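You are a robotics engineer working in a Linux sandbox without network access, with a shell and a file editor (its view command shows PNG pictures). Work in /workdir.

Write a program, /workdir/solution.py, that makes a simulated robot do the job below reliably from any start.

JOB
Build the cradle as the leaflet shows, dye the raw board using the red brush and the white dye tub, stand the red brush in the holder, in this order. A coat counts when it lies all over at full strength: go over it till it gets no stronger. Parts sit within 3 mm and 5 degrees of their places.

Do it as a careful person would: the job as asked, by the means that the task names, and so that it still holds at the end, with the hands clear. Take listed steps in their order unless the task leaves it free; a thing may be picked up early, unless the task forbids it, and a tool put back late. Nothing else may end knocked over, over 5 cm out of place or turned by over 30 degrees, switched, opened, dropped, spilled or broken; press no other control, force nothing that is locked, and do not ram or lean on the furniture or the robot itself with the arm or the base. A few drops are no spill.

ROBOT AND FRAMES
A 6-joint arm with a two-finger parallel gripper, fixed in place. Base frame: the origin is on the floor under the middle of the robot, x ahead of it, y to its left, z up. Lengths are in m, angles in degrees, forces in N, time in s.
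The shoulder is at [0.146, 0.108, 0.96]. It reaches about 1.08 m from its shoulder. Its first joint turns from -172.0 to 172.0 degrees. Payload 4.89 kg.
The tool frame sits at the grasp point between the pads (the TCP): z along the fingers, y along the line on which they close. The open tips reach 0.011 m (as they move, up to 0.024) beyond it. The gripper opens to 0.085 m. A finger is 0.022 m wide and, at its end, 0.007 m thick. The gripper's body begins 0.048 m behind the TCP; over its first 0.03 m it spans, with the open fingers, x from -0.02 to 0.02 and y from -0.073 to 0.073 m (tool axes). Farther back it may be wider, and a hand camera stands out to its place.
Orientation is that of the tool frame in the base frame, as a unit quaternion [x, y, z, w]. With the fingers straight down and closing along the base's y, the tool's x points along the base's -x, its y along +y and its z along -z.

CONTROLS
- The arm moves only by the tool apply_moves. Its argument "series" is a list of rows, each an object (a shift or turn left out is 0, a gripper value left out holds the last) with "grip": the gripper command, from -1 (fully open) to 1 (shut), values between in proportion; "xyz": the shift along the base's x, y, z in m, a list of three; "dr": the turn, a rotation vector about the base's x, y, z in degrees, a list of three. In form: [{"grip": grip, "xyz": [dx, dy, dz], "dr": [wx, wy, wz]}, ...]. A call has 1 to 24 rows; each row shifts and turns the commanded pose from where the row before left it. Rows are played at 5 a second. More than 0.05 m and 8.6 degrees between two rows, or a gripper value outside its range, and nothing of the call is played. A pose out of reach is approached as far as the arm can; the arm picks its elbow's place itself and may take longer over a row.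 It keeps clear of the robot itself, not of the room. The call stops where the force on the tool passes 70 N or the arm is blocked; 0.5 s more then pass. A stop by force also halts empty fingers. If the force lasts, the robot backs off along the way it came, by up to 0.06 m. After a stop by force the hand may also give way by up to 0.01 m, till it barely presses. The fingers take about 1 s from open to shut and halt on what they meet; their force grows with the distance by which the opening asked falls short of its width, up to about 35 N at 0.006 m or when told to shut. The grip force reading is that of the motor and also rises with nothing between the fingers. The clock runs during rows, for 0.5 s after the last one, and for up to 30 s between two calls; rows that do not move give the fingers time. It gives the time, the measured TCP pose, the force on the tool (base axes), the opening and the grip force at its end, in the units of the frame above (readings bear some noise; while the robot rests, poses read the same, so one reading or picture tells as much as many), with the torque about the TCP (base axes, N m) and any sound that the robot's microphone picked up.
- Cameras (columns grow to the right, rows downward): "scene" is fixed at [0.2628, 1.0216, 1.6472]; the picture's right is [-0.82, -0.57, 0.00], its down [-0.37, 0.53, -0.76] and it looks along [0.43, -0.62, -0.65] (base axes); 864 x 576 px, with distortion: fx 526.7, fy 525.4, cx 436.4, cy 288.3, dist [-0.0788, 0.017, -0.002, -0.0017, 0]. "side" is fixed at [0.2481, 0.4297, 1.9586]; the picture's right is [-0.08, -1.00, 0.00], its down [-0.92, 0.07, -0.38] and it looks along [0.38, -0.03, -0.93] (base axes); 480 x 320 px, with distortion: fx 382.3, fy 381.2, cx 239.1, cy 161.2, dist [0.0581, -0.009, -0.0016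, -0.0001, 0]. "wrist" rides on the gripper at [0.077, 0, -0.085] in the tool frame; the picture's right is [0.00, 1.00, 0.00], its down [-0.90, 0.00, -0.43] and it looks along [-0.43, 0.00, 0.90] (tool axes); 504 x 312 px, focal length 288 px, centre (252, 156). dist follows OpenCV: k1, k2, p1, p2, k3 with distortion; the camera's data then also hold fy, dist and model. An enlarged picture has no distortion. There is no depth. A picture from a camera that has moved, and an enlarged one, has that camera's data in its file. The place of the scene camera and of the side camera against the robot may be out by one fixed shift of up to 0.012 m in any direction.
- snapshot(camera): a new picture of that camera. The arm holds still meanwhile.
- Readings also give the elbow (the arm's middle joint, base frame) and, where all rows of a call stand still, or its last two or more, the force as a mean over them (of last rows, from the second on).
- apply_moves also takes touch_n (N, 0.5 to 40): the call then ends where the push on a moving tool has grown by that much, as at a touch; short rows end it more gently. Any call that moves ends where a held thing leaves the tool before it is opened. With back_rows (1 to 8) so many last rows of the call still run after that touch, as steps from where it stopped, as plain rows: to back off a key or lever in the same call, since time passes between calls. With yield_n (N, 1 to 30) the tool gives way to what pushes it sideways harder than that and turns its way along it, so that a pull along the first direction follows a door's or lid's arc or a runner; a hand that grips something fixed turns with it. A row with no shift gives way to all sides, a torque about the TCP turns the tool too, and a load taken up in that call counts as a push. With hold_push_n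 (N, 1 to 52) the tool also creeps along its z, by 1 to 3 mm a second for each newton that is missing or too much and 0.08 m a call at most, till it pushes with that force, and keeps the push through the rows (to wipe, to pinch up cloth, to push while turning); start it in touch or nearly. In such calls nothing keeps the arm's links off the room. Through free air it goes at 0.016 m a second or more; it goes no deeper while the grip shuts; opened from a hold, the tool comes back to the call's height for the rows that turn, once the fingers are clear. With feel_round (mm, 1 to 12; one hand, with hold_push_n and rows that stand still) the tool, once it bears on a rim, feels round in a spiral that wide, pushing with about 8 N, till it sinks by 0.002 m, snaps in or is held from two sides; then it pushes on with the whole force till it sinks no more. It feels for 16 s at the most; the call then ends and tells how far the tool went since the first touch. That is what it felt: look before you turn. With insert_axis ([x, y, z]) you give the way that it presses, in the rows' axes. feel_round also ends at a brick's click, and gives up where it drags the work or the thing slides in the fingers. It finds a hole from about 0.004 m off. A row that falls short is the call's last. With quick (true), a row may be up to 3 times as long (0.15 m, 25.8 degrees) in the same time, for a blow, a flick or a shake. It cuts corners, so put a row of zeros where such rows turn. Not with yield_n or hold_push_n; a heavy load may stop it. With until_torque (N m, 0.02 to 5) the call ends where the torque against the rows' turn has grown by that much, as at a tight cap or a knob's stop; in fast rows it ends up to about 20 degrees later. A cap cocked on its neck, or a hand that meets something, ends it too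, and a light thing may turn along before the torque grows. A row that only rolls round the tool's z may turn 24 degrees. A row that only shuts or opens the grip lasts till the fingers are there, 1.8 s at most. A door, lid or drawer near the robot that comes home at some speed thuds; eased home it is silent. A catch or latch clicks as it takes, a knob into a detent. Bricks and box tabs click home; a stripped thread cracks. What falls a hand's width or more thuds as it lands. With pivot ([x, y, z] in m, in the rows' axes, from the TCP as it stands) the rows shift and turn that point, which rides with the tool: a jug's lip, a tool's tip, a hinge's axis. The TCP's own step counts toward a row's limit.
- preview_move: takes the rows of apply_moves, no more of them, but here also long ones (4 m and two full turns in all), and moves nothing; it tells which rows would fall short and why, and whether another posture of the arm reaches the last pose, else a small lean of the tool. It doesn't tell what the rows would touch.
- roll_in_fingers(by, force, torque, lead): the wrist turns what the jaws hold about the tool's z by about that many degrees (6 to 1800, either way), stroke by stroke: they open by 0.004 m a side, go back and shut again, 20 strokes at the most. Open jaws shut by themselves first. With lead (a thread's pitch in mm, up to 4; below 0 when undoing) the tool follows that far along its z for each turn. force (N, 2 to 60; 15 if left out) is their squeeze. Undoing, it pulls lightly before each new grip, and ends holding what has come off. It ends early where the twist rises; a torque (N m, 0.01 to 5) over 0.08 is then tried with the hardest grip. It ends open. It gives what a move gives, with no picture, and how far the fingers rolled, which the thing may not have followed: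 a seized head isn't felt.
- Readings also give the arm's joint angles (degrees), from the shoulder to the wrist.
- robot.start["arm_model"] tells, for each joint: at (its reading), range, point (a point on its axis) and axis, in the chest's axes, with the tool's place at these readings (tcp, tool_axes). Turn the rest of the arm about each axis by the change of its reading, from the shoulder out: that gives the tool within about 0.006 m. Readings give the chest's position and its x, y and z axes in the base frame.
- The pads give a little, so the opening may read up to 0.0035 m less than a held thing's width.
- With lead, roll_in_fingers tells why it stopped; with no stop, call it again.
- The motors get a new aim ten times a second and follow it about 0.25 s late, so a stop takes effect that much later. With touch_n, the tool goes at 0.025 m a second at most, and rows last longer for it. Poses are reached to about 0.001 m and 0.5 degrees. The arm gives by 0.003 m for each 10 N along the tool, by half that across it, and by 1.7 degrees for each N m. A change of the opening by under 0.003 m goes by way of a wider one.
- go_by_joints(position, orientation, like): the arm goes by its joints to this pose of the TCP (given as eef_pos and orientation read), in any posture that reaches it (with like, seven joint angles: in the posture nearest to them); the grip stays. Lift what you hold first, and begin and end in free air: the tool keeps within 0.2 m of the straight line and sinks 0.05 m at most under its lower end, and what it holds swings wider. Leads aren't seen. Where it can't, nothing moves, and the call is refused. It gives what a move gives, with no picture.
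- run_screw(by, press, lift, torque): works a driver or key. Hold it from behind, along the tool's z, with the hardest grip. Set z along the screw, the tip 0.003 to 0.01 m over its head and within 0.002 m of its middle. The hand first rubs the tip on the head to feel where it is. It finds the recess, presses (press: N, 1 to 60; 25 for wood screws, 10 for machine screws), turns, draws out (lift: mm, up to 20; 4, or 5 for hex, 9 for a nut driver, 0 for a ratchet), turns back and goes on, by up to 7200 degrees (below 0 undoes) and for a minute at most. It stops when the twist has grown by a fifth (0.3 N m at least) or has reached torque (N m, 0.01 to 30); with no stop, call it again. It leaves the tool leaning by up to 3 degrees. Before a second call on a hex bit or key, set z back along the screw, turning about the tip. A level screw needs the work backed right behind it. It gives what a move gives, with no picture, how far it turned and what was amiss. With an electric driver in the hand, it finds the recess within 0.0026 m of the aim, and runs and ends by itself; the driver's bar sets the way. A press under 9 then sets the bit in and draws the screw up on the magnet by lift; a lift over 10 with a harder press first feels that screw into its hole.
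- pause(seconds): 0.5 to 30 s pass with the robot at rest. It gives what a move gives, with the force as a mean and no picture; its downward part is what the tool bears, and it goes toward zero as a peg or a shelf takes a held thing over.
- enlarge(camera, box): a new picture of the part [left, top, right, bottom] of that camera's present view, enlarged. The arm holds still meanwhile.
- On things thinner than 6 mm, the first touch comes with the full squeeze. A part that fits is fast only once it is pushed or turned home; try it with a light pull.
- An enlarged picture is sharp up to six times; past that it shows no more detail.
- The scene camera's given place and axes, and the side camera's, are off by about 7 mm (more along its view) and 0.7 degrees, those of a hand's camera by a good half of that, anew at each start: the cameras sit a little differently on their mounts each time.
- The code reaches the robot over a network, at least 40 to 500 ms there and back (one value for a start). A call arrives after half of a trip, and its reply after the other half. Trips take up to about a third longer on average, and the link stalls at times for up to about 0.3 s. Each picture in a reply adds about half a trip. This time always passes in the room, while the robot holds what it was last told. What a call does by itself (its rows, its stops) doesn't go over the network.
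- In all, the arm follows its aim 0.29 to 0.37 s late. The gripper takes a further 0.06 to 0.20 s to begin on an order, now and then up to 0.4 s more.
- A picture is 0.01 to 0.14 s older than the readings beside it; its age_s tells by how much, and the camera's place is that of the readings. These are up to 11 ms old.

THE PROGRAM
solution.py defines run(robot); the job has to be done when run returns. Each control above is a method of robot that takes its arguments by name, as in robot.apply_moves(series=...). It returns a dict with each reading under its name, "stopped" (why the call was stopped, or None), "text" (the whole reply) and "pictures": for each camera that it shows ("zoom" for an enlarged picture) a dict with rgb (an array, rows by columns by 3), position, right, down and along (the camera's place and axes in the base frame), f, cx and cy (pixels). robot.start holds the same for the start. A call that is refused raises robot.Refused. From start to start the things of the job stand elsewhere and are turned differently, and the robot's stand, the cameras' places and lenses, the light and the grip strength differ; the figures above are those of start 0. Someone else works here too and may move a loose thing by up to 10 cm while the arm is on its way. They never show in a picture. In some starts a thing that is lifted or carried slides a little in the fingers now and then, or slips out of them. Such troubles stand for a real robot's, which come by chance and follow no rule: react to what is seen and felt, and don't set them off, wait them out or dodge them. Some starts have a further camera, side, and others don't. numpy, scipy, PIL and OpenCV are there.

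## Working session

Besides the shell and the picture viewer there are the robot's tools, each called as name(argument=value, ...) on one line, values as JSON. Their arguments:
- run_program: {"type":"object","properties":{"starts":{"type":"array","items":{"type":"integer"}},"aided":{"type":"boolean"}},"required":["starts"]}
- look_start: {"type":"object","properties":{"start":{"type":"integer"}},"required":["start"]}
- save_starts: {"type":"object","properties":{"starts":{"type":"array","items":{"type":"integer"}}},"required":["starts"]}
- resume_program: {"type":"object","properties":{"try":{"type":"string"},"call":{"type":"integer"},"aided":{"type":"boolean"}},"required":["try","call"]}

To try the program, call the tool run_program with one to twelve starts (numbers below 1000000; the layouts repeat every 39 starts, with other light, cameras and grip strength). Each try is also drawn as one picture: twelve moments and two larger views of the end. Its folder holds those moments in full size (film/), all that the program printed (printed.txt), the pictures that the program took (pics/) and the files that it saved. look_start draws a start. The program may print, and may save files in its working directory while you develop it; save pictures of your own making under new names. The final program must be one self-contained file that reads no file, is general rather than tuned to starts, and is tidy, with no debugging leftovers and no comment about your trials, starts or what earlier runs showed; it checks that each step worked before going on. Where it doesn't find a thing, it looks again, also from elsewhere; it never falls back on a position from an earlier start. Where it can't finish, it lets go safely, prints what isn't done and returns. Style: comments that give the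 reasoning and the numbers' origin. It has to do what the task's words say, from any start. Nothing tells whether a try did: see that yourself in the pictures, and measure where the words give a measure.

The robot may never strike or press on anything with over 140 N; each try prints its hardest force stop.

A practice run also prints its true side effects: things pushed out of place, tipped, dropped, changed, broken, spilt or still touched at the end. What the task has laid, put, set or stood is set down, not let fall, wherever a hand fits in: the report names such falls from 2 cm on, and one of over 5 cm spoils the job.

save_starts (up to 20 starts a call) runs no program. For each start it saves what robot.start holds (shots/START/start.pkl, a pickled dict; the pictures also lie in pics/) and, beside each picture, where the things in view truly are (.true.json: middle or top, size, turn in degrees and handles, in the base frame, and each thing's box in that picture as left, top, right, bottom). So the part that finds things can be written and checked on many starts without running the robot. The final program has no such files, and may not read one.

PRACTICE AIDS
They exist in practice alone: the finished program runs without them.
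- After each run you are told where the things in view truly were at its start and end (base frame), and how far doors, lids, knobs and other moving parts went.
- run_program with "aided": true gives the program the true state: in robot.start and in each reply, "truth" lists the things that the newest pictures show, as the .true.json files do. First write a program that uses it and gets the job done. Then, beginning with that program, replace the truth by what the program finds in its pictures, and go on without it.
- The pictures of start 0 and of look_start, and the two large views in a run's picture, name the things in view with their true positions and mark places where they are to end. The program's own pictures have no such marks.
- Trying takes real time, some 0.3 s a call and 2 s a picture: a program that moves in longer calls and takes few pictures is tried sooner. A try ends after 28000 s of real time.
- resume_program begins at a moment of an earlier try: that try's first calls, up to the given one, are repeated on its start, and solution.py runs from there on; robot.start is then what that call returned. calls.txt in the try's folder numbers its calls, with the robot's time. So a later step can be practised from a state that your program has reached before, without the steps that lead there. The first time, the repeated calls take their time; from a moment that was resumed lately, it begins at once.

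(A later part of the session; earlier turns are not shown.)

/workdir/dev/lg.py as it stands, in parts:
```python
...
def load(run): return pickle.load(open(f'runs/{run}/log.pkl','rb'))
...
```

```bash
cd /workdir; cat dev/src/90_aided.py; cat dev/lg.py dev/cols.py dev/tplan.py dev/lf.py dev/build.py dev/pr.sh
```

```text
import pickle, time
def camframe(c):
    T=np.eye(4); T[:3,:4]=np.column_stack([c['right'],c['down'],c['along'],c['position']]); T[:3,:3]=Rotation.from_matrix(T[:3,:3]).as_matrix(); return T
KINDS={'bearer':(BEARER,0),'bar':(BAR,90),'board':(BOARD,0),'tub':(TUB,0),'brush':(BRUSH,90)}
class Eye:
    def __init__(s,robot,arm): s.mount=inv(arm.tool)@camframe(robot.start['pictures']['wrist'])
class Job:
    def __init__(s,robot):
        s.robot=robot; s.arm=Arm(robot); s.eye=Eye(robot,s.arm); s.plan=Planner(s.arm,s.eye); s.held=None; s.log=[]
        T=robot.start['truth']; h=[x for x in T if 'brush' in x['name']][0]['centre']
        s.plate=Thing(PLATE,flat((h[0]-0.0228,h[1]+0.305,0.8),90)); s.holder=Thing(HOLDER,flat((h[0],h[1],0.8),0))
        s.plan.things=[s.plate,s.holder,Thing(LEAFLET,flat((h[0]-0.058,h[1]+0.665,0.8),90))]
        s.plan.fixtures=s.plate.frame@boxes((-1500,1000,-1000,300,-100,-10),(-1500,1000,-1000,-95,0,40),(-1500,1000,-1000,-210,0,150))
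        s.update(T,True)
    def update(s,T,first=False):
        used=[]
        near=lambda x:min([np.linalg.norm(t.place[:2]-x.get('centre',[0,0])[:2]) for t in s.plan.things if t is not s.held])
        for x in sorted(T,key=near):
            k=x['name'].split()[-1]
            if k not in KINDS or x['name'] not in ('notched bearer','short nail bar','raw board','red brush','white dye tub'): continue
            shape,dy=KINDS[k]; F=flat((*x['centre'][:2],x['foot_top_z'][0] if x['tilt']<2 else x['centre'][2]-x['size'][2]/2),x['yaw']+dy)
            same=[t for t in s.plan.things if t.shape is shape]
            n=2 if k in('bearer','bar') else 1
            if len(same)<n and all(np.linalg.norm(t.place-F[:3,3])>0.02 for t in same): s.plan.things.append(Thing(shape,F)); continue
            if s.held is not None: s.held.frame=s.arm.tool@inv(s.grasp)
            same=[t for t in same if t not in used]
            if not same: continue
            t=min(same,key=lambda t:np.linalg.norm(t.place-F[:3,3])); used.append(t)
            c=apply(t.frame,[0,0,x['size'][2]/2]); d=(np.array(x['centre'])-c)*1000
            if t is s.held:
                dl=t.frame[:3,:3].T@d
                (np.abs(dl).max()>1.5 or x['tilt']>0) and print('   held',k,'off(local mm)',dl.round(1),'tilt',x['tilt'],'dyaw',round(wrap(2*(x['yaw']+dy-yaw_of(t.frame)))/2,1), 'SLID' if np.abs(dl).max()>2 or x['tilt']>1 else '')
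                s.slid=(dl/1000,x)
            else:
                if np.abs(d).max()>2 or x['tilt']!=getattr(t,'tilt',0): print('   MOVED',k,d.round(1),x)
                t.frame=F; t.tilt=x['tilt']
    def snap(s,tag,cam='wrist'):
        r=s.robot.snapshot(camera=cam); p=dict(r['pictures'][cam]); rgb=p.pop('rgb')
        p['png']=cv2.imencode('.png',rgb[:,:,::-1])[1]
        s.update(r['truth'])
        s.log.append(dict(tag=tag,cam=cam,pic=p,reading={k:v for k,v in s.arm.reading.items() if k not in('pictures','text')},truth=r['truth'],
             things=[(t.shape.name,t.frame.copy()) for t in s.plan.things],held=None if s.held is None else (s.held.shape.name,s.grasp.copy())))
        pickle.dump(s.log,open('log.pkl','wb'))
    def moving(s):
        m=hand_boxes(s.arm.opening)
        return m if s.held is None else np.concatenate([m,inv(s.grasp)@s.held.shape.hull])
    def chk(s,stop,what):
        if stop and 'changed by as much' not in stop:
            print('   STOP',what,stop,s.arm.reading['text'].replace('\n',' | ')[:220],s.arm.reading.get('sound'))
            if s.held is not None and s.arm.opening<0.005 or 'left' in stop:
                t=s.held; t.frame=s.arm.tool@inv(s.grasp); s.held=None; print('   LOST',t.shape.name,'at',t.place.round(3)); s.arm.straight(raised(s.arm.aim,0.04)); s.arm.grip(WIDE_OPEN); s.snap('lost','scene')
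                for yaw,tilt in ((0,(0,0)),(-70,(20,0)),(70,(-20,0))): s.look('lost',t.place,0.33,yaw,tilt)
                if getattr(t,'tilt',0)>25 or t.shape is BRUSH: raise Trouble('toppled')
                raise Lost(what)
            s.snap('stop'); s.snap('stop','scene')
        return stop
    def travel(s,end):
        s.chk(s.arm.follow(s.plan.route(end,s.moving(),s.plan.obstacles(s.held),0.03 if s.held else ROW_SHIFT)),'travel')
        e=inv(s.arm.aim)@s.arm.tool
        if np.linalg.norm(e[:3,3])>0.003 or np.linalg.norm(turn_of(e))>1: print('   OFF',e[:3,3],turn_of(e),s.arm.reading['joint angles'])
    def look(s,tag,target,dist,yaw,tilt=(0,0)):
        s.travel(s.plan.viewpoint(np.array(target),dist,yaw,s.moving(),tilt)); s.snap(tag)
    def survey(s):
        for y in (-0.2,0.15,0.5):
            s.arm.follow(s.arm.line(s.arm.aim,pose((0.55,y,1.25),(0,-15,0))@DOWN)); s.arm.rest(); s.snap('survey')
        P=s.plate.place
        for yaw,tilt in ((-90,(0,0)),(0,(-20,0)),(0,(0,-20)),(90,(0,0)),(90,(20,0))):
            s.look('calib',P,0.28,yaw,tilt)
        s.look('holder',s.holder.place+(0,0,0.06),0.3,0)
    def pick(s,part,grasp,roll):
        s.arm.grip(part.shape.size[1]+PLAY)
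        s.travel(raised(part.frame@roll@grasp,LIFT)); before=part.frame.copy(); s.snap('hover')
        if np.linalg.norm(before[:3,3]-part.place)>0.003: return False
        tool=part.frame@roll@grasp
        if s.chk(s.arm.straight(tool,touch_n=8),'descend'): print('   touched on descent',s.arm.force,(s.arm.tool[:3,3]-tool[:3,3]))
        s.arm.rest(); s.arm.grip(0); print('   grip',s.arm.opening,s.arm.reading['grasp_force'],s.arm.force,s.arm.reading['ft_torque'])
        if abs(s.arm.opening-part.shape.size[1])>0.004:
            s.arm.grip(part.shape.size[1]+PLAY); s.arm.straight(raised(tool,LIFT)); s.snap('missed','scene'); return False
        s.held=part; s.grasp=grasp.copy(); s.grasp[[0,2],3]+=(part.frame[:3,:3].T@(s.arm.tool[:3,3]-tool[:3,3]))[[0,2]]
        s.snap('gripped')
        s.chk(s.arm.straight(raised(tool,LIFT),0.015),'lift'); s.arm.rest(); s.snap('lifted'); return True
    def put(s,goal,final):
        s.travel(raised(goal@s.grasp,LIFT))
        s.arm.straight(raised(goal@s.grasp,0.02),0.015); s.arm.rest(); s.slid=None; s.snap('over')
        if s.slid and np.abs(s.slid[0]).max()>0.0015: s.grasp[[0,2],3]-=s.slid[0][[0,2]]
        for k,(dx,dy) in enumerate([(0,0),(0,0),(1.2,0),(-1.2,0),(0,1.2),(0,-1.2),(2.4,0),(-2.4,0)]):
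            tool=goal@pose((dx*MM,dy*MM,0))@s.grasp
            if k: s.arm.straight(raised(tool,0.016),0.01)
            for push in range(3):
                stop=s.chk(s.arm.straight(raised(tool,-0.003),touch_n=6),'put')
                left=s.arm.tool[2,3]-tool[2,3]
                print('   put',k,push,'left',round(left*1000,1),'xy',((s.arm.tool[:2,3]-tool[:2,3])*1000).round(1),'F',s.arm.force,s.arm.reading['ft_torque'],bool(stop))
                if left<0.0015: break
            if left<0.0015 or not final: break
        s.arm.grip(s.held.shape.size[1]+PLAY); part=s.held; part.frame=goal.copy(); s.held=None
        s.chk(s.arm.straight(raised(tool,LIFT),0.02),'leave'); s.arm.rest(); s.snap('left')
    def transfer(s,parts,seat,syms):
        for attempt in range(6):
            shape=parts[0].shape; sup=s.plate if shape is BEARER else None
            c,g,roll,part,goal=min(((*s.plan.best_grasp(p,p.frame,seat@flat((0,0,0),a),sup),p,seat@flat((0,0,0),a)) for p in parts for a in syms),key=lambda x:x[0])
            final=True
            tilted=getattr(part,'tilt',0)>1
            if tilted: c=99
            if c>5:
                best=None
                spots=sorted(((p,s.plate.frame@flat((u,v,0),0)) for p in ([part] if tilted else parts) for u in np.arange(-0.45,0.4,0.03) for v in np.arange(-0.03,0.19,0.03)),key=lambda q:np.linalg.norm(q[0].place-q[1][:3,3]))
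                n=0
                for p,F in spots:
                    for dy in (0,-45,45,-90,90):
                        S=flat(F[:3,3],yaw_of(seat)+dy)
                        if gaps(S@shape.hull,s.plan.obstacles(p)[1:]).min()<0.02: continue
                        n+=1; c2=s.plan.best_grasp(p,S,seat,sup)[0]
                        if c2>4: continue
                        c1,g1,r1=s.plan.best_grasp(p,p.frame,S)
                        if best is None or c1+c2<best[0]: best=(c1+c2,g1,r1,p,S)
                    if n>25 or best and best[0]<4.5: break
                if best and best[0]<c+1: c,g,roll,part,goal=best; final=False
            if g is None: raise Trouble('no grasp')
            print(shape.name,'cost',round(c,1),'lean',turn_of(g@DOWN).round(),g[:3,3].round(3),'roll',turn_of(roll)[0].round(),'final',final,'t',s.arm.reading['clock'])
            s.arm.grip(WIDE_OPEN); before=part.frame.copy()
            s.look('before',part.place,0.26,yaw_of(part.frame@g@DOWN))
            if np.linalg.norm(before[:3,3]-part.place)>0.003: continue
            try:
                if not s.pick(part,g,roll): continue
                s.put(goal,final)
            except Lost: continue
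            if final:
                parts.remove(part); s.arm.grip(WIDE_OPEN); s.look('placed',part.place,0.26,yaw_of(s.arm.aim@DOWN)); print('   placed',((part.place-goal[:3,3])*1000).round(1),round(wrap(yaw_of(part.frame)-yaw_of(goal)),1)); return part
        raise Trouble('transfer')
    def run(s):
        s.survey(); of=lambda sh:[t for t in s.plan.things if t.shape is sh]; P=s.plate.frame
        parts=of(BEARER)
        for y in (-0.042,0.042): s.transfer(parts,P@flat((0,y,0.009),0),(0,180))
        parts=of(BAR)
        for x in (0.095,-0.095): s.transfer(parts,P@flat((x,0,0.02),-90),(0,))
        board=s.transfer(of(BOARD),P@flat((0,0,0.056),0),(0,180))
        brush,tub=of(BRUSH)[0],of(TUB)[0]
        s.look('tub',tub.place+(0,0,0.05),0.28,0); s.look('brush',s.holder.place+(0,0,0.08),0.28,0,(0,-20)); s.look('brush',s.holder.place+(0,0,0.08),0.28,-60,(35,0))
        g=pose((-0.002,0,0.130),(0,-25,0))@DOWN; home=flat(brush.place,0)
        s.arm.grip(0.03); s.travel(raised(home@g,0.07)); s.snap('brush hover'); s.chk(s.arm.straight(home@g,touch_n=8),'descend'); s.arm.rest(); s.arm.grip(0); print('   grip',s.arm.opening,s.arm.force)
        s.held=brush; s.grasp=g.copy(); s.snap('brush gripped'); s.chk(s.arm.straight(raised(home@g,0.085),0.01),'lift'); s.arm.rest(); s.snap('brush lifted')
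        def coat():
            s.travel(board.frame@flat((0,0.0,0.05),-yaw_of(board.frame))@flat((0.0,0,0),0)@g); s.snap('coat')
        coat()
        def dip():
            s.travel(flat(tub.place+(0,0,0.085),0)@g); s.snap('over tub')
            s.chk(s.arm.straight(flat(tub.place+(0,0,0.014),0)@g,touch_n=4),'dip'); s.arm.rest(3); s.chk(s.arm.straight(flat(tub.place+(0,0,0.05),0)@g,0.01),'dip'); s.robot.pause(seconds=5)
            s.chk(s.arm.straight(flat(tub.place+(0,0,0.09),0)@g,0.01),'dip')
        B=flat(board.place+(0,0,0.017),yaw_of(P)-90)
        for rnd in range(3):
            dip()
            for x in (0.014,-0.014):
                s.travel(B@pose((x,0,0.02))@g); s.snap('over board')
                s.chk(s.arm.straight(B@pose((x,0,-0.012))@g,0.002,touch_n=2),'touch'); z=(inv(B)@s.arm.tool@inv(g))[2,3]; print('   touch at',round(z*1000,1),s.arm.force,(inv(B)@s.arm.aim@inv(g))[2,3])
                z-=0.0008
                for y in (0.105,-0.105,0.105,-0.105,0):
                    s.chk(s.arm.straight(B@pose((x,y,z))@g,0.015),'stroke'); print('     ',s.arm.force,end='')
                print(); s.chk(s.arm.straight(B@pose((x,0,0.02))@g,0.015),'up')
            coat()
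        s.travel(raised(home@g,0.075)); s.snap('over holder'); s.snap('over holder','scene')
        s.chk(s.arm.straight(raised(home@g,-0.01),touch_n=4),'stand'); print('   stand',((s.arm.tool@inv(g))[:3,3]-home[:3,3])*1000,s.arm.force)
        s.arm.grip(0.03); s.held=None; brush.frame=home; s.arm.straight(raised(home@g,0.07),0.02); s.arm.grip(WIDE_OPEN)
        s.look('brush end',s.holder.place+(0,0,0.08),0.28,0,(0,-20)); s.look('board end',board.place,0.26,0)
        s.travel(pose((0.55,0.15,1.25),(0,-15,0))@DOWN)
def run(robot):
    j=Job(robot); t=time.process_time()
    try: j.run()
    except Trouble as e:
        print('TROUBLE',repr(e))
        j.held=None; j.arm.straight(raised(j.arm.aim,0.05)); j.arm.grip(WIDE_OPEN); j.snap('trouble','scene'); j.travel(pose((0.55,0.15,1.25),(0,-15,0))@DOWN); j.snap('trouble')
    j.snap('end','scene'); print('leaflet',[x for x in j.log[-1]['truth'] if 'leaf' in x['name']],'cpu',time.process_time()-t,'clock',j.arm.reading['clock']); print(' '*1700)
import pickle,cv2,numpy as np,sys
def load(run): return pickle.load(open(f'runs/{run}/log.pkl','rb'))
def img(e): return cv2.imdecode(e['pic']['png'],1)
def sheet(items,cols=3,w=504):
    ims=[]
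    for lab,im in items:
        im=cv2.resize(im,(w,int(w*0.62)),interpolation=cv2.INTER_AREA if im.shape[1]>w else cv2.INTER_CUBIC); cv2.putText(im,lab,(4,15),0,0.5,(0,255,255),1); ims.append(im)
    while len(ims)%cols: ims.append(ims[0]*0)
    cv2.imwrite('dev/s.png',np.vstack([np.hstack(ims[i:i+cols]) for i in range(0,len(ims),cols)]))
if __name__=='__main__':
    L=load(sys.argv[1])
    if len(sys.argv)==2: print(' '.join(f"{i}:{e['tag']}({e['reading']['gripper_width']*1000:.0f})" for i,e in enumerate(L)))
    else:
        idx=[int(a) for a in sys.argv[4:]]; sheet([(f"{i} {L[i]['tag']}",img(L[i])) for i in idx],int(sys.argv[2]),int(sys.argv[3]))
import sys,pickle; sys.path[:0]=['.','dev']
from solution import *
from lf import truth,proj
from tplan import world
import lg
import matplotlib; matplotlib.use('Agg'); import matplotlib.pyplot as plt
def feat(rgb):
    l=np.log(np.asarray(rgb,float)+4); return np.stack([l[...,0]-l[...,1],l[...,1]-l[...,2],l.mean(-1)],-1)
def white(rgb):
    f=feat(rgb[:200]).reshape(-1,3); ok=(np.hypot(f[:,0],f[:,1])<0.2); f=f[ok]; f=f[f[:,2]>np.percentile(f[:,2],60)]; return np.median(f,0)
D={}
def add(c,things,W):
    for t in things:
        n=t.shape.name; L,Wd,H=t.shape.size
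        if n in('bearer','nail bar','board','plate'): P=np.array([[x,y,H] for x in np.linspace(-.28,.28,9)*L for y in (-.1*Wd,.1*Wd)]); 
        elif n=='tub': P=np.array([[x,y,0.04] for x in (0.0,.01,.02) for y in(-.01,0,.01)]); P=P@t.frame[:3,:3]
        elif n=='holder': P=np.array([[-0.0295,y,z] for z in (0.02,.03,.04) for y in(-.008,0,.008)])
        else: continue
        uv=proj(c,apply(t.frame,P)); ok=(uv[:,0]>2)&(uv[:,0]<500)&(uv[:,1]>2)&(uv[:,1]<200)
        if ok.sum()>4:
            u=uv[ok].round().astype(int); D.setdefault(n,[]).append(np.median(feat(c['rgb'][u[:,1],u[:,0]]),0)-W)
Ws=[]
for n in range(25):
    arm,P,pl=world(n); c=arm.robot.start['pictures']['wrist']; W=white(c['rgb']); Ws.append(W); add(c,P.things,W)
    f=feat(c['rgb']).reshape(-1,3)-W; r=f[(f[:,0]>0.6)]
for run in ('014_start4','014_start6','014_start11','014_start23'):
    L=lg.load(run); S={s.name:s for s in (PLATE,BEARER,BAR,BOARD,TUB,HOLDER,BRUSH,LEAFLET)}
    W=np.median([white(lg.img(e)[:,:,::-1]) for e in L[:3]],0); print(run,[white(lg.img(e)[:,:,::-1]).round(2) for e in L[:5]])
    for e in L[:16]:
        if e['held']: continue
        c=dict(e['pic']); c['rgb']=lg.img(e)[:,:,::-1]; add(c,[Thing(S[a],b) for a,b in e['things']],W)
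print(np.array(Ws).round(2).min(0),np.array(Ws).round(2).max(0))
fig,ax=plt.subplots(1,2,figsize=(14,6))
for n,v in D.items():
    v=np.array(v); print(n,len(v),np.median(v,0).round(3),v.std(0).round(3)); ax[0].plot(v[:,0],v[:,1],'.',label=n); ax[1].plot(v[:,0]+v[:,1],v[:,2],'.')
ax[0].legend(); ax[0].set_xlim(-.1,.5); ax[1].set_xlim(-.1,1); plt.tight_layout(); plt.savefig('dev/s.png',dpi=80)
import sys,pickle,time; sys.path[:0]=['.','dev']
from solution import *
from lf import truth
class R: pass
STAND=pose((0,0,0.0825),(0,-90,0))@pose((0,0,-0.006))
def camframe(c):
    T=np.eye(4); T[:3,:4]=np.column_stack([c['right'],c['down'],c['along'],c['position']]); return T
def world(n):
    r=R(); r.start=pickle.load(open(f'shots/{n}/start.pkl','rb')); arm=Arm(r)
    e=R(); e.mount=inv(arm.tool)@camframe(r.start['pictures']['wrist']); P=Planner(arm,e)
    T=truth(n); h=[x for x in T if 'brush' in x['name']][0]['centre']
    pl=Thing(PLATE,flat((h[0]-0.0228,h[1]+0.305,0.8),90))
    P.things=[pl,Thing(HOLDER,flat((h[0],h[1],0.8),0)),Thing(BRUSH,flat((h[0],h[1],0.804),90)@STAND),Thing(LEAFLET,flat((h[0]-0.058,h[1]+0.665,0.8),90))]
    for x in T:
        for k,s,dy in (('bearer',BEARER,0),('bar',BAR,90),('board',BOARD,0),('tub',TUB,0)):
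            if x['name'].endswith(k): P.things.append(Thing(s,flat((*x['centre'][:2],0.8),x['yaw']+dy)))
    P.fixtures=pl.frame@boxes((-1500,1000,-1000,300,-100,-10),(-1500,1000,-1000,-95,0,40),(-1500,1000,-1000,-210,0,150))
    P.bench=0.8; return arm,P,pl
def desc(g):
    side=g[0,0]>0; G=flat((0,0,0),180*side)@g; lean=turn_of(G@DOWN)[1]
    return f"s{int(side)} l{lean:3.0f} o{(G[0,3]-0.014*np.sin(np.radians(lean)))*1000:3.0f}"
if __name__=='__main__':
  for n in (4,6,11,23):
    arm,P,pl=world(n); out=[]; t=time.time()
    for shape,seats,sym in ((BEARER,[flat((0,-0.042,0.009),0),flat((0,0.042,0.009),0)],(0,180)),(BAR,[flat((0.095,0,0.02),-90),flat((-0.095,0,0.02),-90)],(0,)),(BOARD,[flat((0,0,0.056),0)],(0,180))):
        parts=[x for x in P.things if x.shape is shape]
        for seat in seats:
            best=min(((P.best_for(p,w,pl.frame@seat@flat((0,0,0),s),pl if shape is BEARER else None),p,s) for p in parts for w in [P.ways_to_take(p,p.frame)] for s in sym),key=lambda x:x[0].cost)
            G,p,s=best; c,g,ro=G.cost,G.frame,G.roll; parts.remove(p); p.frame=pl.frame@seat@flat((0,0,0),s)
            out.append(f"{desc(g)} r{ro:2.0f} c{c:4.1f}" if g is not None else "-"*24)
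    b=P.things[2]; w=P.ways_to_take(b,b.frame); print([(turn_of(b.frame@g.frame@DOWN).round(),((b.frame@g.frame)[:3,3]).round(3),round(g.cost,1),g.width) for g in w[:3]])
    print(n,' | '.join(out),f'{time.time()-t:.1f}s')
import json,glob,pickle,numpy as np,cv2,sys
def truth(n):
    T={}
    for f in glob.glob(f'shots/{n}/pics/*.true.json'):
        for x in json.load(open(f))['things']:
            T[(x['name'],tuple(x.get('centre',x.get('top',[]))))]=x
    return list(T.values())
def proj(c,P):
    q=(P-np.array(c['position']))@np.column_stack([c['right'],c['down'],c['along']])
    x=q[:,0]/q[:,2]; y=q[:,1]/q[:,2]
    if c.get('dist') is not None:
        k1,k2,p1,p2,k3=c['dist']; r=x*x+y*y; s=1+k1*r+k2*r*r
        x,y=x*s+2*p1*x*y+p2*(r+2*x*x),y*s+p1*(r+2*y*y)+2*p2*x*y
    return np.column_stack([c['f']*x+c['cx']-.5,c.get('fy',c['f'])*y+c['cy']-.5])
if __name__=='__main__':
  ims=[]
  for n in range(25):
    s=pickle.load(open(f'shots/{n}/start.pkl','rb')); c=s['pictures']['scene']
    h=[x for x in truth(n) if 'brush' in x['name'] or 'holder' in x['name']]
    if not h: continue
    h=np.array(h[0].get('centre',h[0].get('top')))
    d=np.array([h[0]-0.778,h[1]+0.015,0])
    ys=np.arange(0.92,0.38,-0.0018); ss=np.arange(0.35,-0.04,-0.0018); Y,S=np.meshgrid(ys,ss)
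    P=np.column_stack([0.72+S.ravel()*0.262,Y.ravel(),0.8+S.ravel()*0.965])+d
    uv=proj(c,P).astype(np.float32)
    im=cv2.remap(c['rgb'],uv[:,0].reshape(Y.shape),uv[:,1].reshape(Y.shape),cv2.INTER_CUBIC)[:,:,::-1].copy()
    cv2.rectangle(im,(33,24),(267,194),(0,255,0),1)
    cv2.putText(im,str(n)+(' s' if 'side' in s['pictures'] else ''),(3,15),0,0.5,(0,255,255),1); ims.append(im)
  while len(ims)%5: ims.append(ims[0]*0)
  cv2.imwrite('dev/s.png',np.vstack([np.hstack(ims[i:i+5]) for i in range(0,len(ims),5)]))
import glob,sys,os
os.chdir('/workdir')
fs=sorted(glob.glob('dev/src/[0-8]*.py'))
extra=[f'dev/src/{a}.py' for a in sys.argv[1:]]
open('solution.py','w').write(''.join(open(f).read() for f in fs+extra).rstrip()+'\n')
for f in "$@"; do echo "== $f"; sed -e "s/'name': '[a-z -]*', //; s/'size': \[[^]]*\], //; s/'centre': //; s/'foot_top_z'//; s/'//g; s/  */ /g" $f/printed.txt | cut -c1-${W:-150}; done
```

View /workdir/start0/pics/000_scene.png

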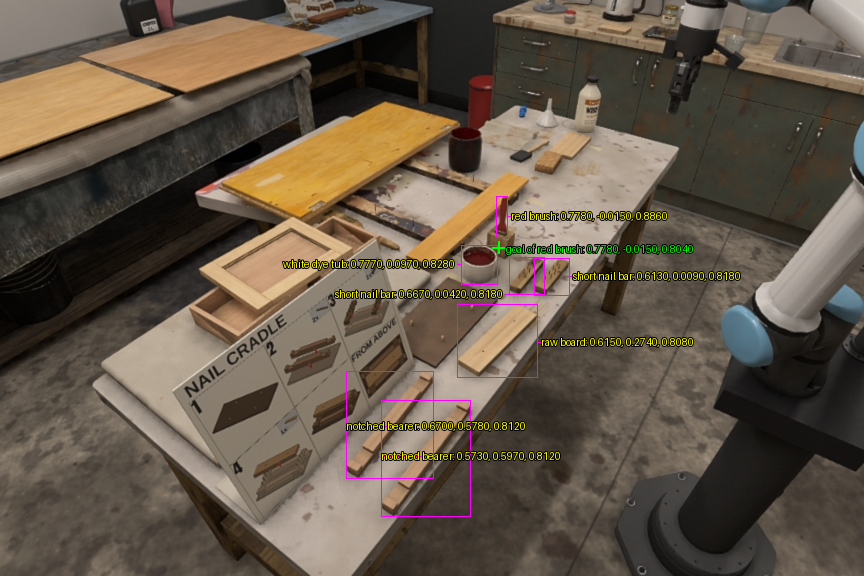

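```bash
cd /workdir; python3 dev/lg.py 014_start11; python3 dev/lg.py 014_start11 3 504 0 1 2 3 4 5 6 7 8 9 10 11; sed -i '/matplotlib/d; s/^fig,ax=.*$//; s/; ax\[0\].plot.*$//; /^ax\[0\].legend/d' dev/cols.py; python3 dev/cols.py
```

```text
0:survey(85) 1:survey(85) 2:survey(85) 3:calib(85) 4:calib(85) 5:calib(85) 6:calib(85) 7:calib(85) 8:holder(85) 9:before(85) 10:hover(34) 11:gripped(24) 12:lifted(24) 13:over(24) 14:left(34) 15:placed(85) 16:before(85) 17:hover(34) 18:gripped(24) 19:lifted(24) 20:over(24) 21:left(34) 22:placed(85) 23:before(85) 24:hover(41) 25:gripped(30) 26:lifted(30) 27:over(30) 28:left(40) 29:placed(85) 30:before(85) 31:hover(41) 32:gripped(30) 33:lifted(30) 34:over(30) 35:left(40) 36:placed(85) 37:before(85) 38:hover(66) 39:gripped(56) 40:lifted(56) 41:over(56) 42:left(66) 43:placed(85) 44:tub(85) 45:brush(85) 46:brush(85) 47:brush hover(30) 48:brush gripped(12) 49:brush lifted(12) 50:coat(12) 51:over tub(12) 52:over board(12) 53:over board(12) 54:coat(12) 55:over tub(12) 56:over board(12) 57:over board(12) 58:coat(12) 59:over tub(12) 60:over board(12) 61:over board(12) 62:coat(12) 63:over holder(12) 64:over holder(12) 65:brush end(85) 66:board end(85) 67:end(85)
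014_start4 [array([0.03, 0.05, 5.27]), array([0.03, 0.04, 5.21]), array([0.03, 0.05, 5.12]), array([0.03, 0.07, 5.39]), array([0.03, 0.06, 5.23])]
014_start6 [array([ 0.01, -0.01,  5.12]), array([0.01, 0.  , 5.15]), array([0.01, 0.01, 5.01]), array([0.01, 0.02, 5.11]), array([0.  , 0.  , 5.08])]
014_start11 [array([0.06, 0.04, 5.29]), array([0.06, 0.04, 5.22]), array([0.06, 0.04, 5.14]), array([0.06, 0.06, 5.19]), array([0.06, 0.06, 5.11])]
014_start23 [array([0.1 , 0.07, 5.32]), array([0.1 , 0.07, 5.21]), array([0.11, 0.07, 5.08]), array([0.11, 0.1 , 5.2 ]), array([0.1 , 0.09, 5.19])]
[-0.02 -0.03  4.56] [0.12 0.13 5.37]
nail bar 44 [ 0.144  0.276 -0.421] [0.01  0.011 0.104]
board 36 [ 0.109  0.192 -0.035] [0.006 0.01  0.081]
plate 46 [ 0.123  0.117 -0.634] [0.005 0.006 0.112]
holder 16 [ 0.183  0.317 -0.998] [0.039 0.07  0.216]
bearer 46 [ 0.139  0.154 -0.135] [0.007 0.01  0.121]
tub 17 [ 0.992  0.026 -1.391] [0.35  0.038 0.487]
```

View /workdir/dev/s.png

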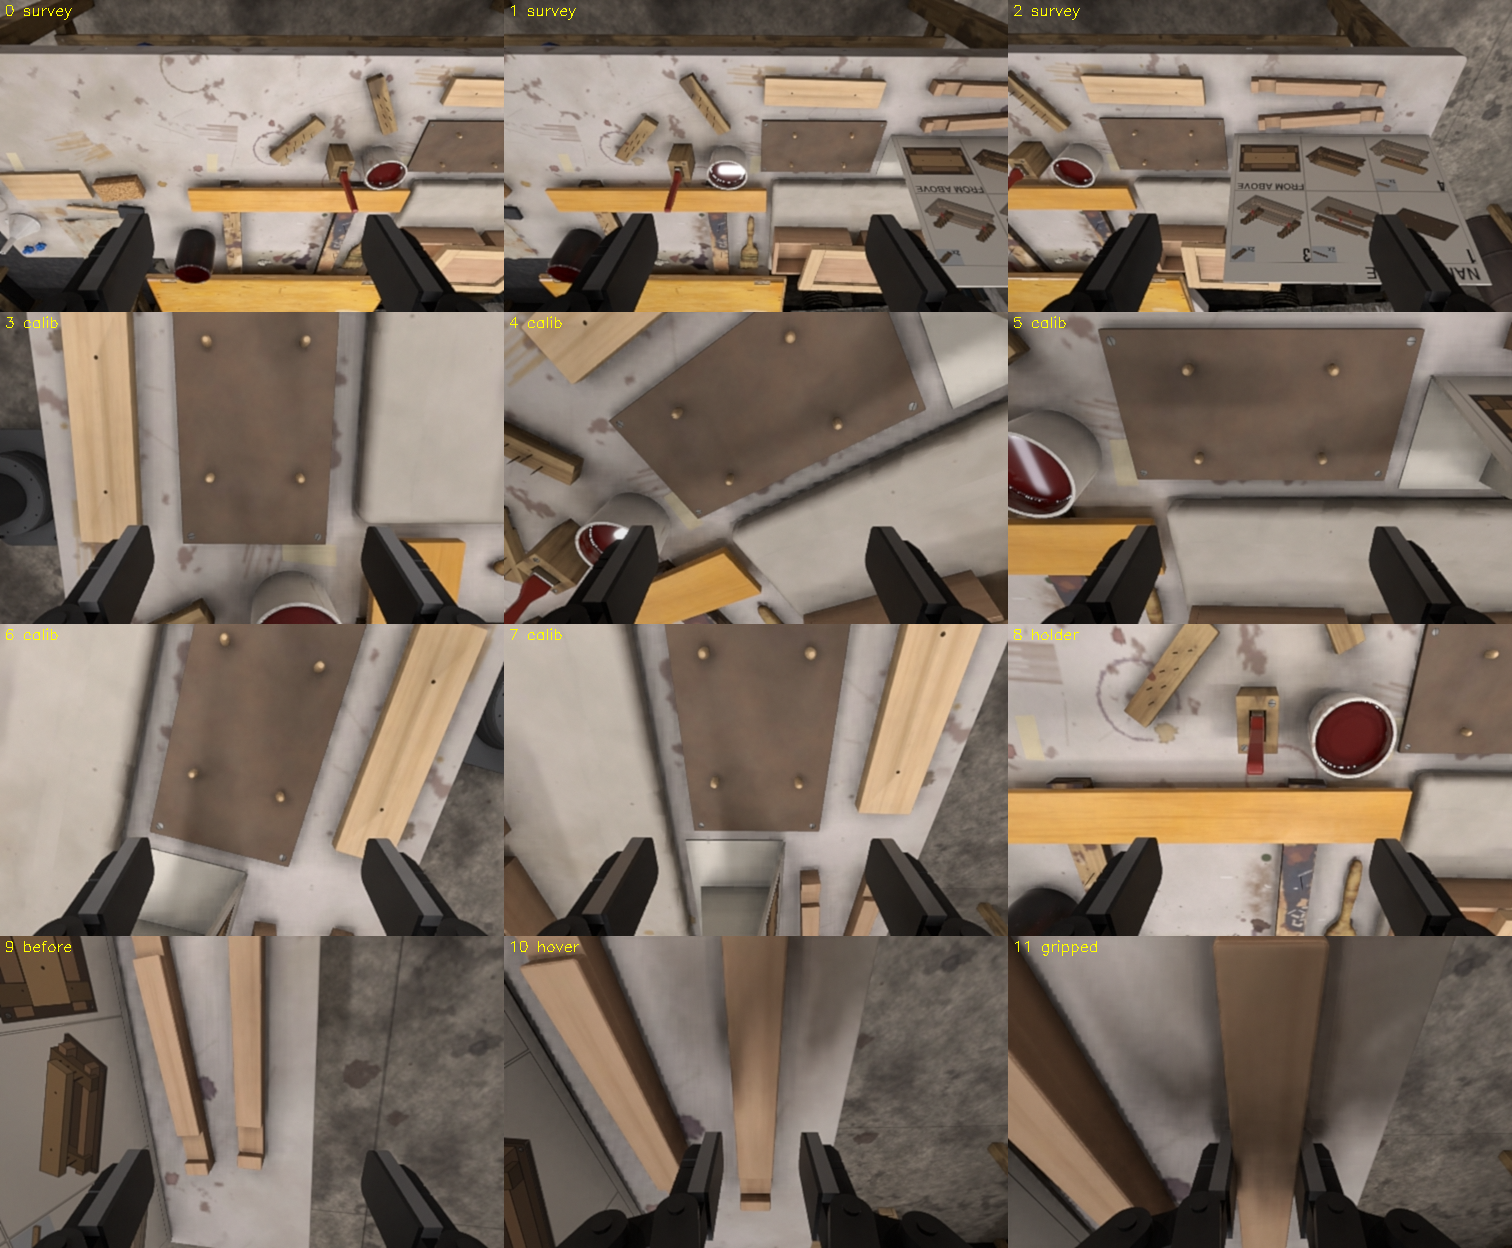

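```bash
cd /workdir; python3 dev/lg.py 014_start11 4 440 12 13 14 15 19 20 22 23 24 25 26 27 28 29 33 34; cp dev/s.png dev/s2.png;  python3 dev/lg.py 014_start11 4 440 36 37 38 39 40 41 42 43 44 45 46 47 48 49 51 52 54 63 65 66
```

```text
(no output)
```

View /workdir/dev/s2.png

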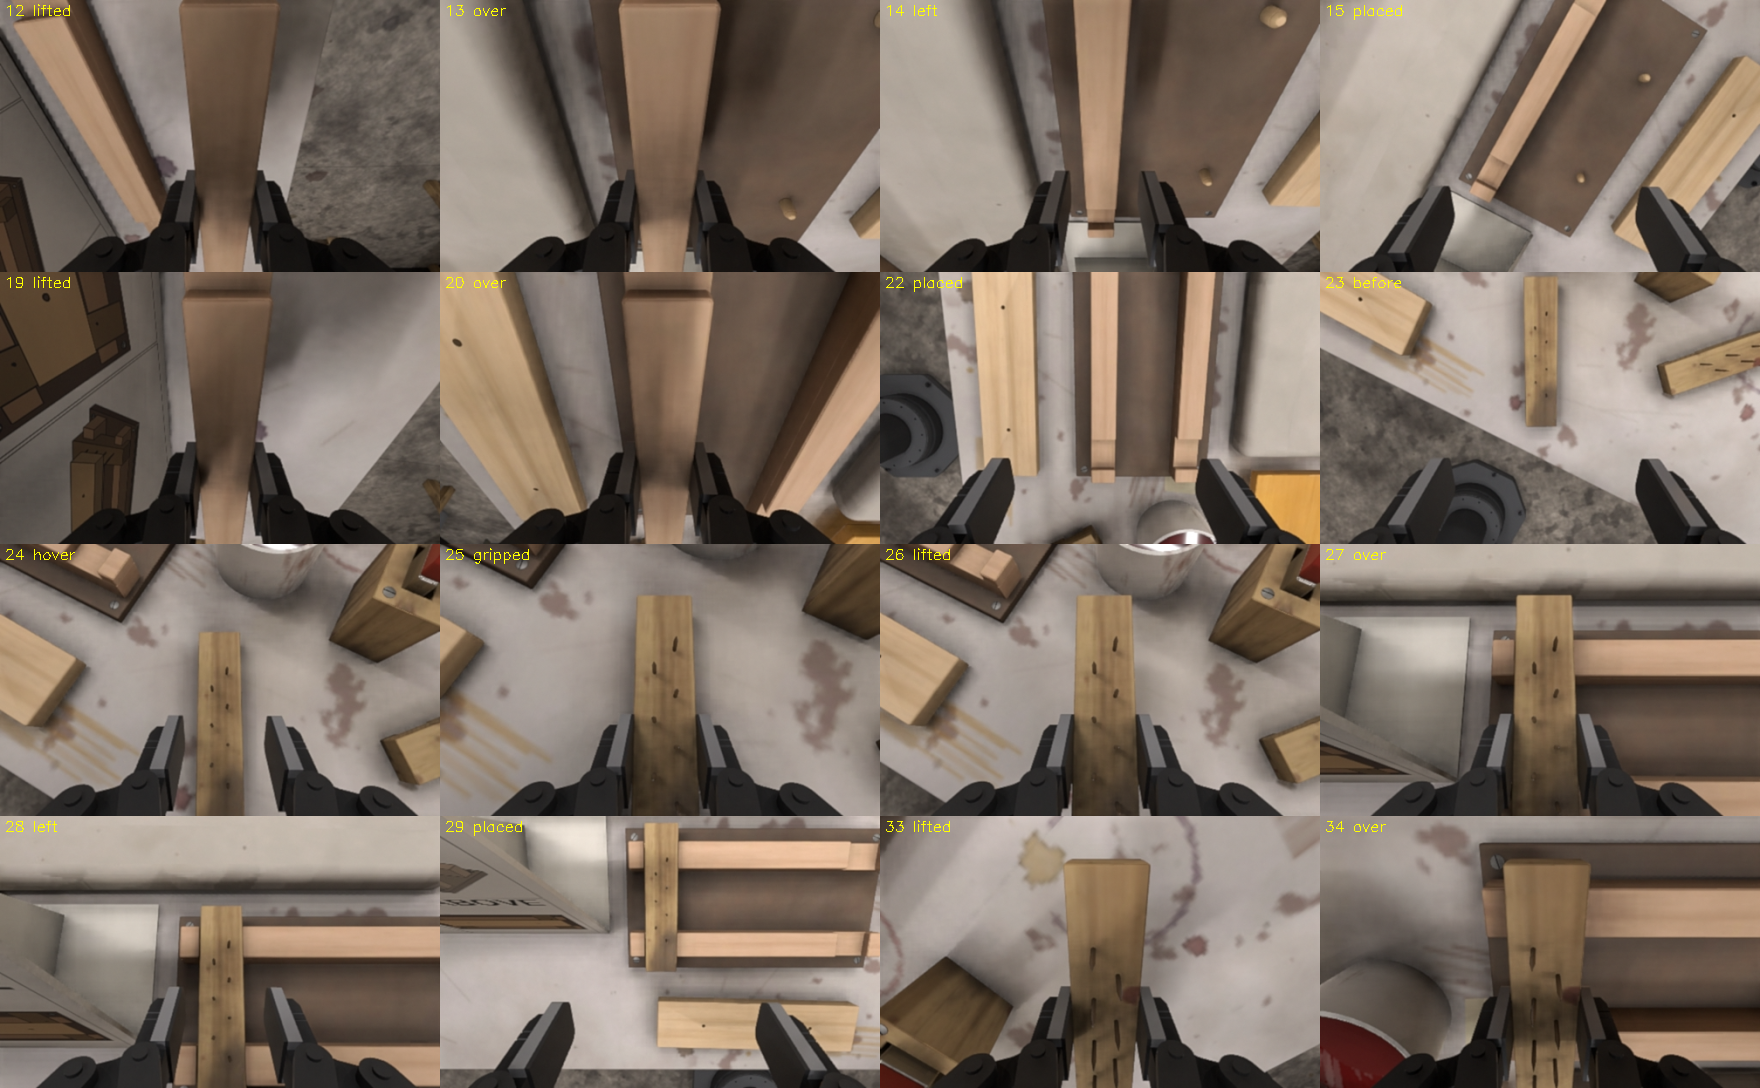

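View /workdir/dev/s.png

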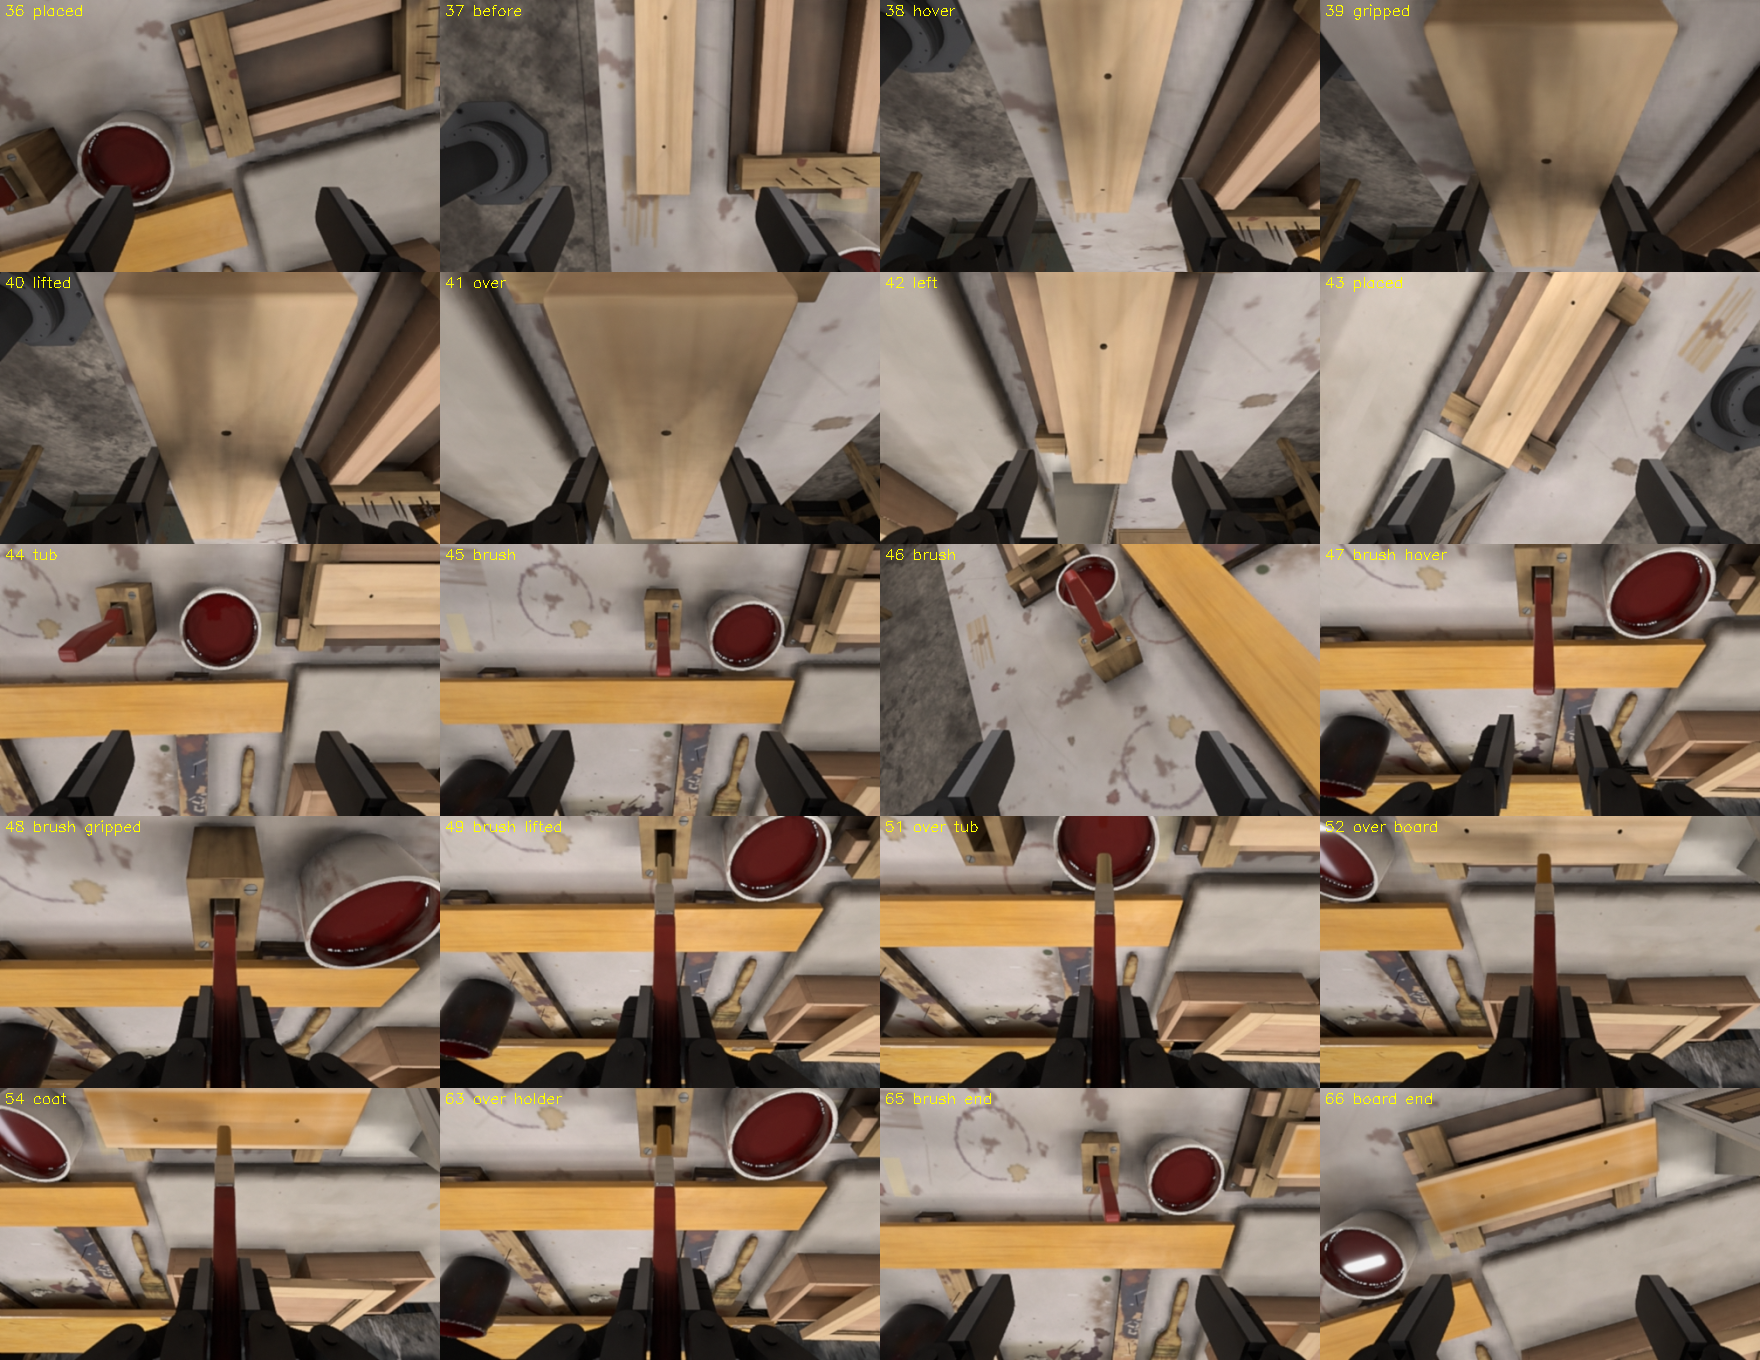

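```bash
cd /workdir; python3 - <<'E'
import sys,pickle; sys.path[:0]=['.','dev']
from solution import *
import lg
L=lg.load('014_start11'); e=L[4]
print({k:v for k,v in e['pic'].items() if k!='png'}); print(e['reading']); print(e['truth'][:3])
E
ls runs; cat dev/meas.py | head -40
```

```text
{'position': array([0.7911, 0.3639, 1.0643]), 'right': array([ 0.5478,  0.831 , -0.0963]), 'down': array([ 0.7439, -0.4312,  0.5108]), 'along': array([ 0.383 , -0.3514, -0.8543]), 'f': 287.8, 'cx': 252.0, 'cy': 156.0, 'age_s': 0.107}
{'stopped': None, 'clock': 25.0, 'eef_pos': [0.8572, 0.3126, 0.9885], 'orientation': [0.284, 0.956, -0.06, 0.031], 'ft_force': [0.4, 0.7, 0.4], 'ft_torque': [-0.04, -0.03, -0.02], 'gripper_width': 0.0853, 'grasp_force': 0.1, 'joint angles': [14.6, 58.8, 0.0, 24.1, 82.4, 97.7, 47.7], 'elbow': [0.4113, 0.0994, 1.1794], "joints allow a turn about the tool's z of": [120.0, -220.0], 'chest position': [0.0001, -0.0, 0.9599], 'chest axes': [[1.0, 0.0001, 0.0], [-0.0001, 1.0, 0.0], [0.0, 0.0, 1.0]], 'truth': [{'name': 'notched bearer', 'centre': [0.706, 0.603, 0.812], 'size': [0.25, 0.024, 0.024], 'yaw': -92.0, 'tilt': 0, 'foot_top_z': [0.8, 0.824]}, {'name': 'short nail bar', 'centre': [0.833, -0.112, 0.818], 'size': [0.03, 0.136, 0.036], 'yaw': 47.0, 'tilt': 0, 'foot_top_z': [0.8, 0.836]}, {'name': 'notched bearer', 'centre': [0.776, 0.616, 0.812], 'size': [0.25, 0.024, 0.024], 'yaw': -85.0, 'tilt': 0, 'foot_top_z': [0.8, 0.824]}, {'name': 'short nail bar', 'centre': [0.747, 0.05, 0.818], 'size': [0.03, 0.136, 0.036], 'yaw': -62.0, 'tilt': 0, 'foot_top_z': [0.8, 0.836]}, {'name': 'raw board', 'centre': [0.716, 0.276, 0.808], 'size': [0.224, 0.056, 0.017], 'yaw': -91.0, 'tilt': 0, 'foot_top_z': [0.8, 0.817]}, {'name': 'red brush', 'centre': [0.878, -0.015, 0.886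], 'size': [0.012, 0.028, 0.165], 'yaw': -90.0, 'tilt': 0, 'foot_top_z': [0.804, 0.969]}, {'name': 'white dye tub', 'centre': [0.894, 0.086, 0.828], 'size': [0.088, 0.086, 0.056], 'yaw': -93.0, 'tilt': 0, 'foot_top_z': [0.8, 0.856]}, {'name': 'holder', 'top': [0.878, -0.015, 0.804], 'size': [0.017, 0.033], 'yaw': -90.0}, {'name': 'nail cradle leaflet', 'centre': [0.881, 0.65, 0.947], 'size': [0.42, 0.121, 0.295], 'yaw': -90.0, 'tilt': 0, 'foot_top_z': [0.8, 1.095]}, {'name': 'small pigeonhole drawer', 'centre': [1.19, 0.298, 0.857], 'size': [0.16, 0.2, 0.053], 'yaw': -1.0, 'tilt': 0, 'foot_top_z': [0.831, 0.884]}, {'name': 'paper-wrapped board', 'centre': [1.152, 0.512, 0.815], 'size': [0.646, 0.4, 0.031], 'yaw': -90.0, 'tilt': 0, 'foot_top_z': [0.8, 0.831]}, {'name': 'small framed panel', 'centre': [1.23, 0.425, 0.892], 'size': [0.278, 0.22, 0.017], 'yaw': -94.0, 'tilt': 0, 'foot_top_z': [0.884, 0.901]}, {'name': 'small pigeonhole drawer', 'centre': [1.2, 0.54, 0.857], 'size': [0.16, 0.2, 0.053], 'yaw': -178.0, 'tilt': 0, 'foot_top_z': [0.831, 0.884]}]}
[{'name': 'notched bearer', 'centre': [0.706, 0.603, 0.812], 'size': [0.25, 0.024, 0.024], 'yaw': -92.0, 'tilt': 0, 'foot_top_z': [0.8, 0.824]}, {'name': 'short nail bar', 'centre': [0.833, -0.112, 0.818], 'size': [0.03, 0.136, 0.036], 'yaw': 47.0, 'tilt': 0, 'foot_top_z': [0.8, 0.836]}, {'name': 'notched bearer', 'centre': [0.776, 0.616, 0.812], 'size': [0.25, 0.024, 0.024], 'yaw': -85.0, 'tilt': 0, 'foot_top_z': [0.8, 0.824]}]
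002_start0
004_start0
005_start0
006_start0
007_start0
008_start0
009_start0
010_start0
011_start0
012_start0
013_start4
014_start11
014_start23
014_start4
014_start6
015_start11
016_start11
import sys; sys.path.insert(0,'dev')
from ba import *
D='runs/005_start0/pics/'; m=np.load('runs/005_start0/mount.npy')
def L(n): return load(glob.glob(D+n+'_*.png')[0])
def plane(j,o,ex,ey,w,h,res,grid=0.005):
    xs=np.arange(-w,w,res)+res/2; ys=np.arange(-h,h,res)+res/2; X,Y=np.meshgrid(xs,ys)
    P=np.array(o)+X.ravel()[:,None]*np.array(ex)+Y.ravel()[:,None]*np.array(ey)
    uv=proj(j,m,P).astype(np.float32)
    im=cv2.remap(j['rgb'],uv[:,0].reshape(X.shape),uv[:,1].reshape(X.shape),cv2.INTER_CUBIC)
    im=(255*(im/255.)**0.7).astype(np.uint8)
    ov=im.copy()
    for k in range(-int(w/grid),int(w/grid)+1):
        u=int(round((k*grid+w)/res)); cv2.line(ov,(u,0),(u,im.shape[0]),(0,255,255) if k%2==0 else (0,120,255),1)
        if k%2==0: cv2.putText(im,str(int(round(k*grid*1000))),(u-10,12),0,0.4,(255,255,0),1)
    for k in range(-int(h/grid),int(h/grid)+1):
        v=int(round((k*grid+h)/res)); cv2.line(ov,(0,v),(im.shape[1],v),(0,255,255) if k%2==0 else (0,120,255),1)
        if k%2==0: cv2.putText(im,str(int(round(k*grid*1000))),(0,v+4),0,0.4,(255,255,0),1)
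    return cv2.addWeighted(im,0.8,ov,0.2,0)
def save(ims):
    W=max(i.shape[1] for i in ims)
    cv2.imwrite('dev/s.png',np.vstack([np.pad(i,((0,4),(0,W-i.shape[1]),(0,0))) for i in ims])[:,:,::-1])
if __name__=='__main__':
    print(sorted(x.split('/')[-1] for x in glob.glob(D+'*.png')))
    fs=sorted(glob.glob(D+'*_wrist.png'))
    save([plane(load(fs[2]),[0.755,0.285,0.806],[0,1,0],[1,0,0],0.16,0.09,0.0002),plane(load(fs[5]),[0.755,0.285,0.806],[0,1,0],[1,0,0],0.16,0.09,0.0002)])
```

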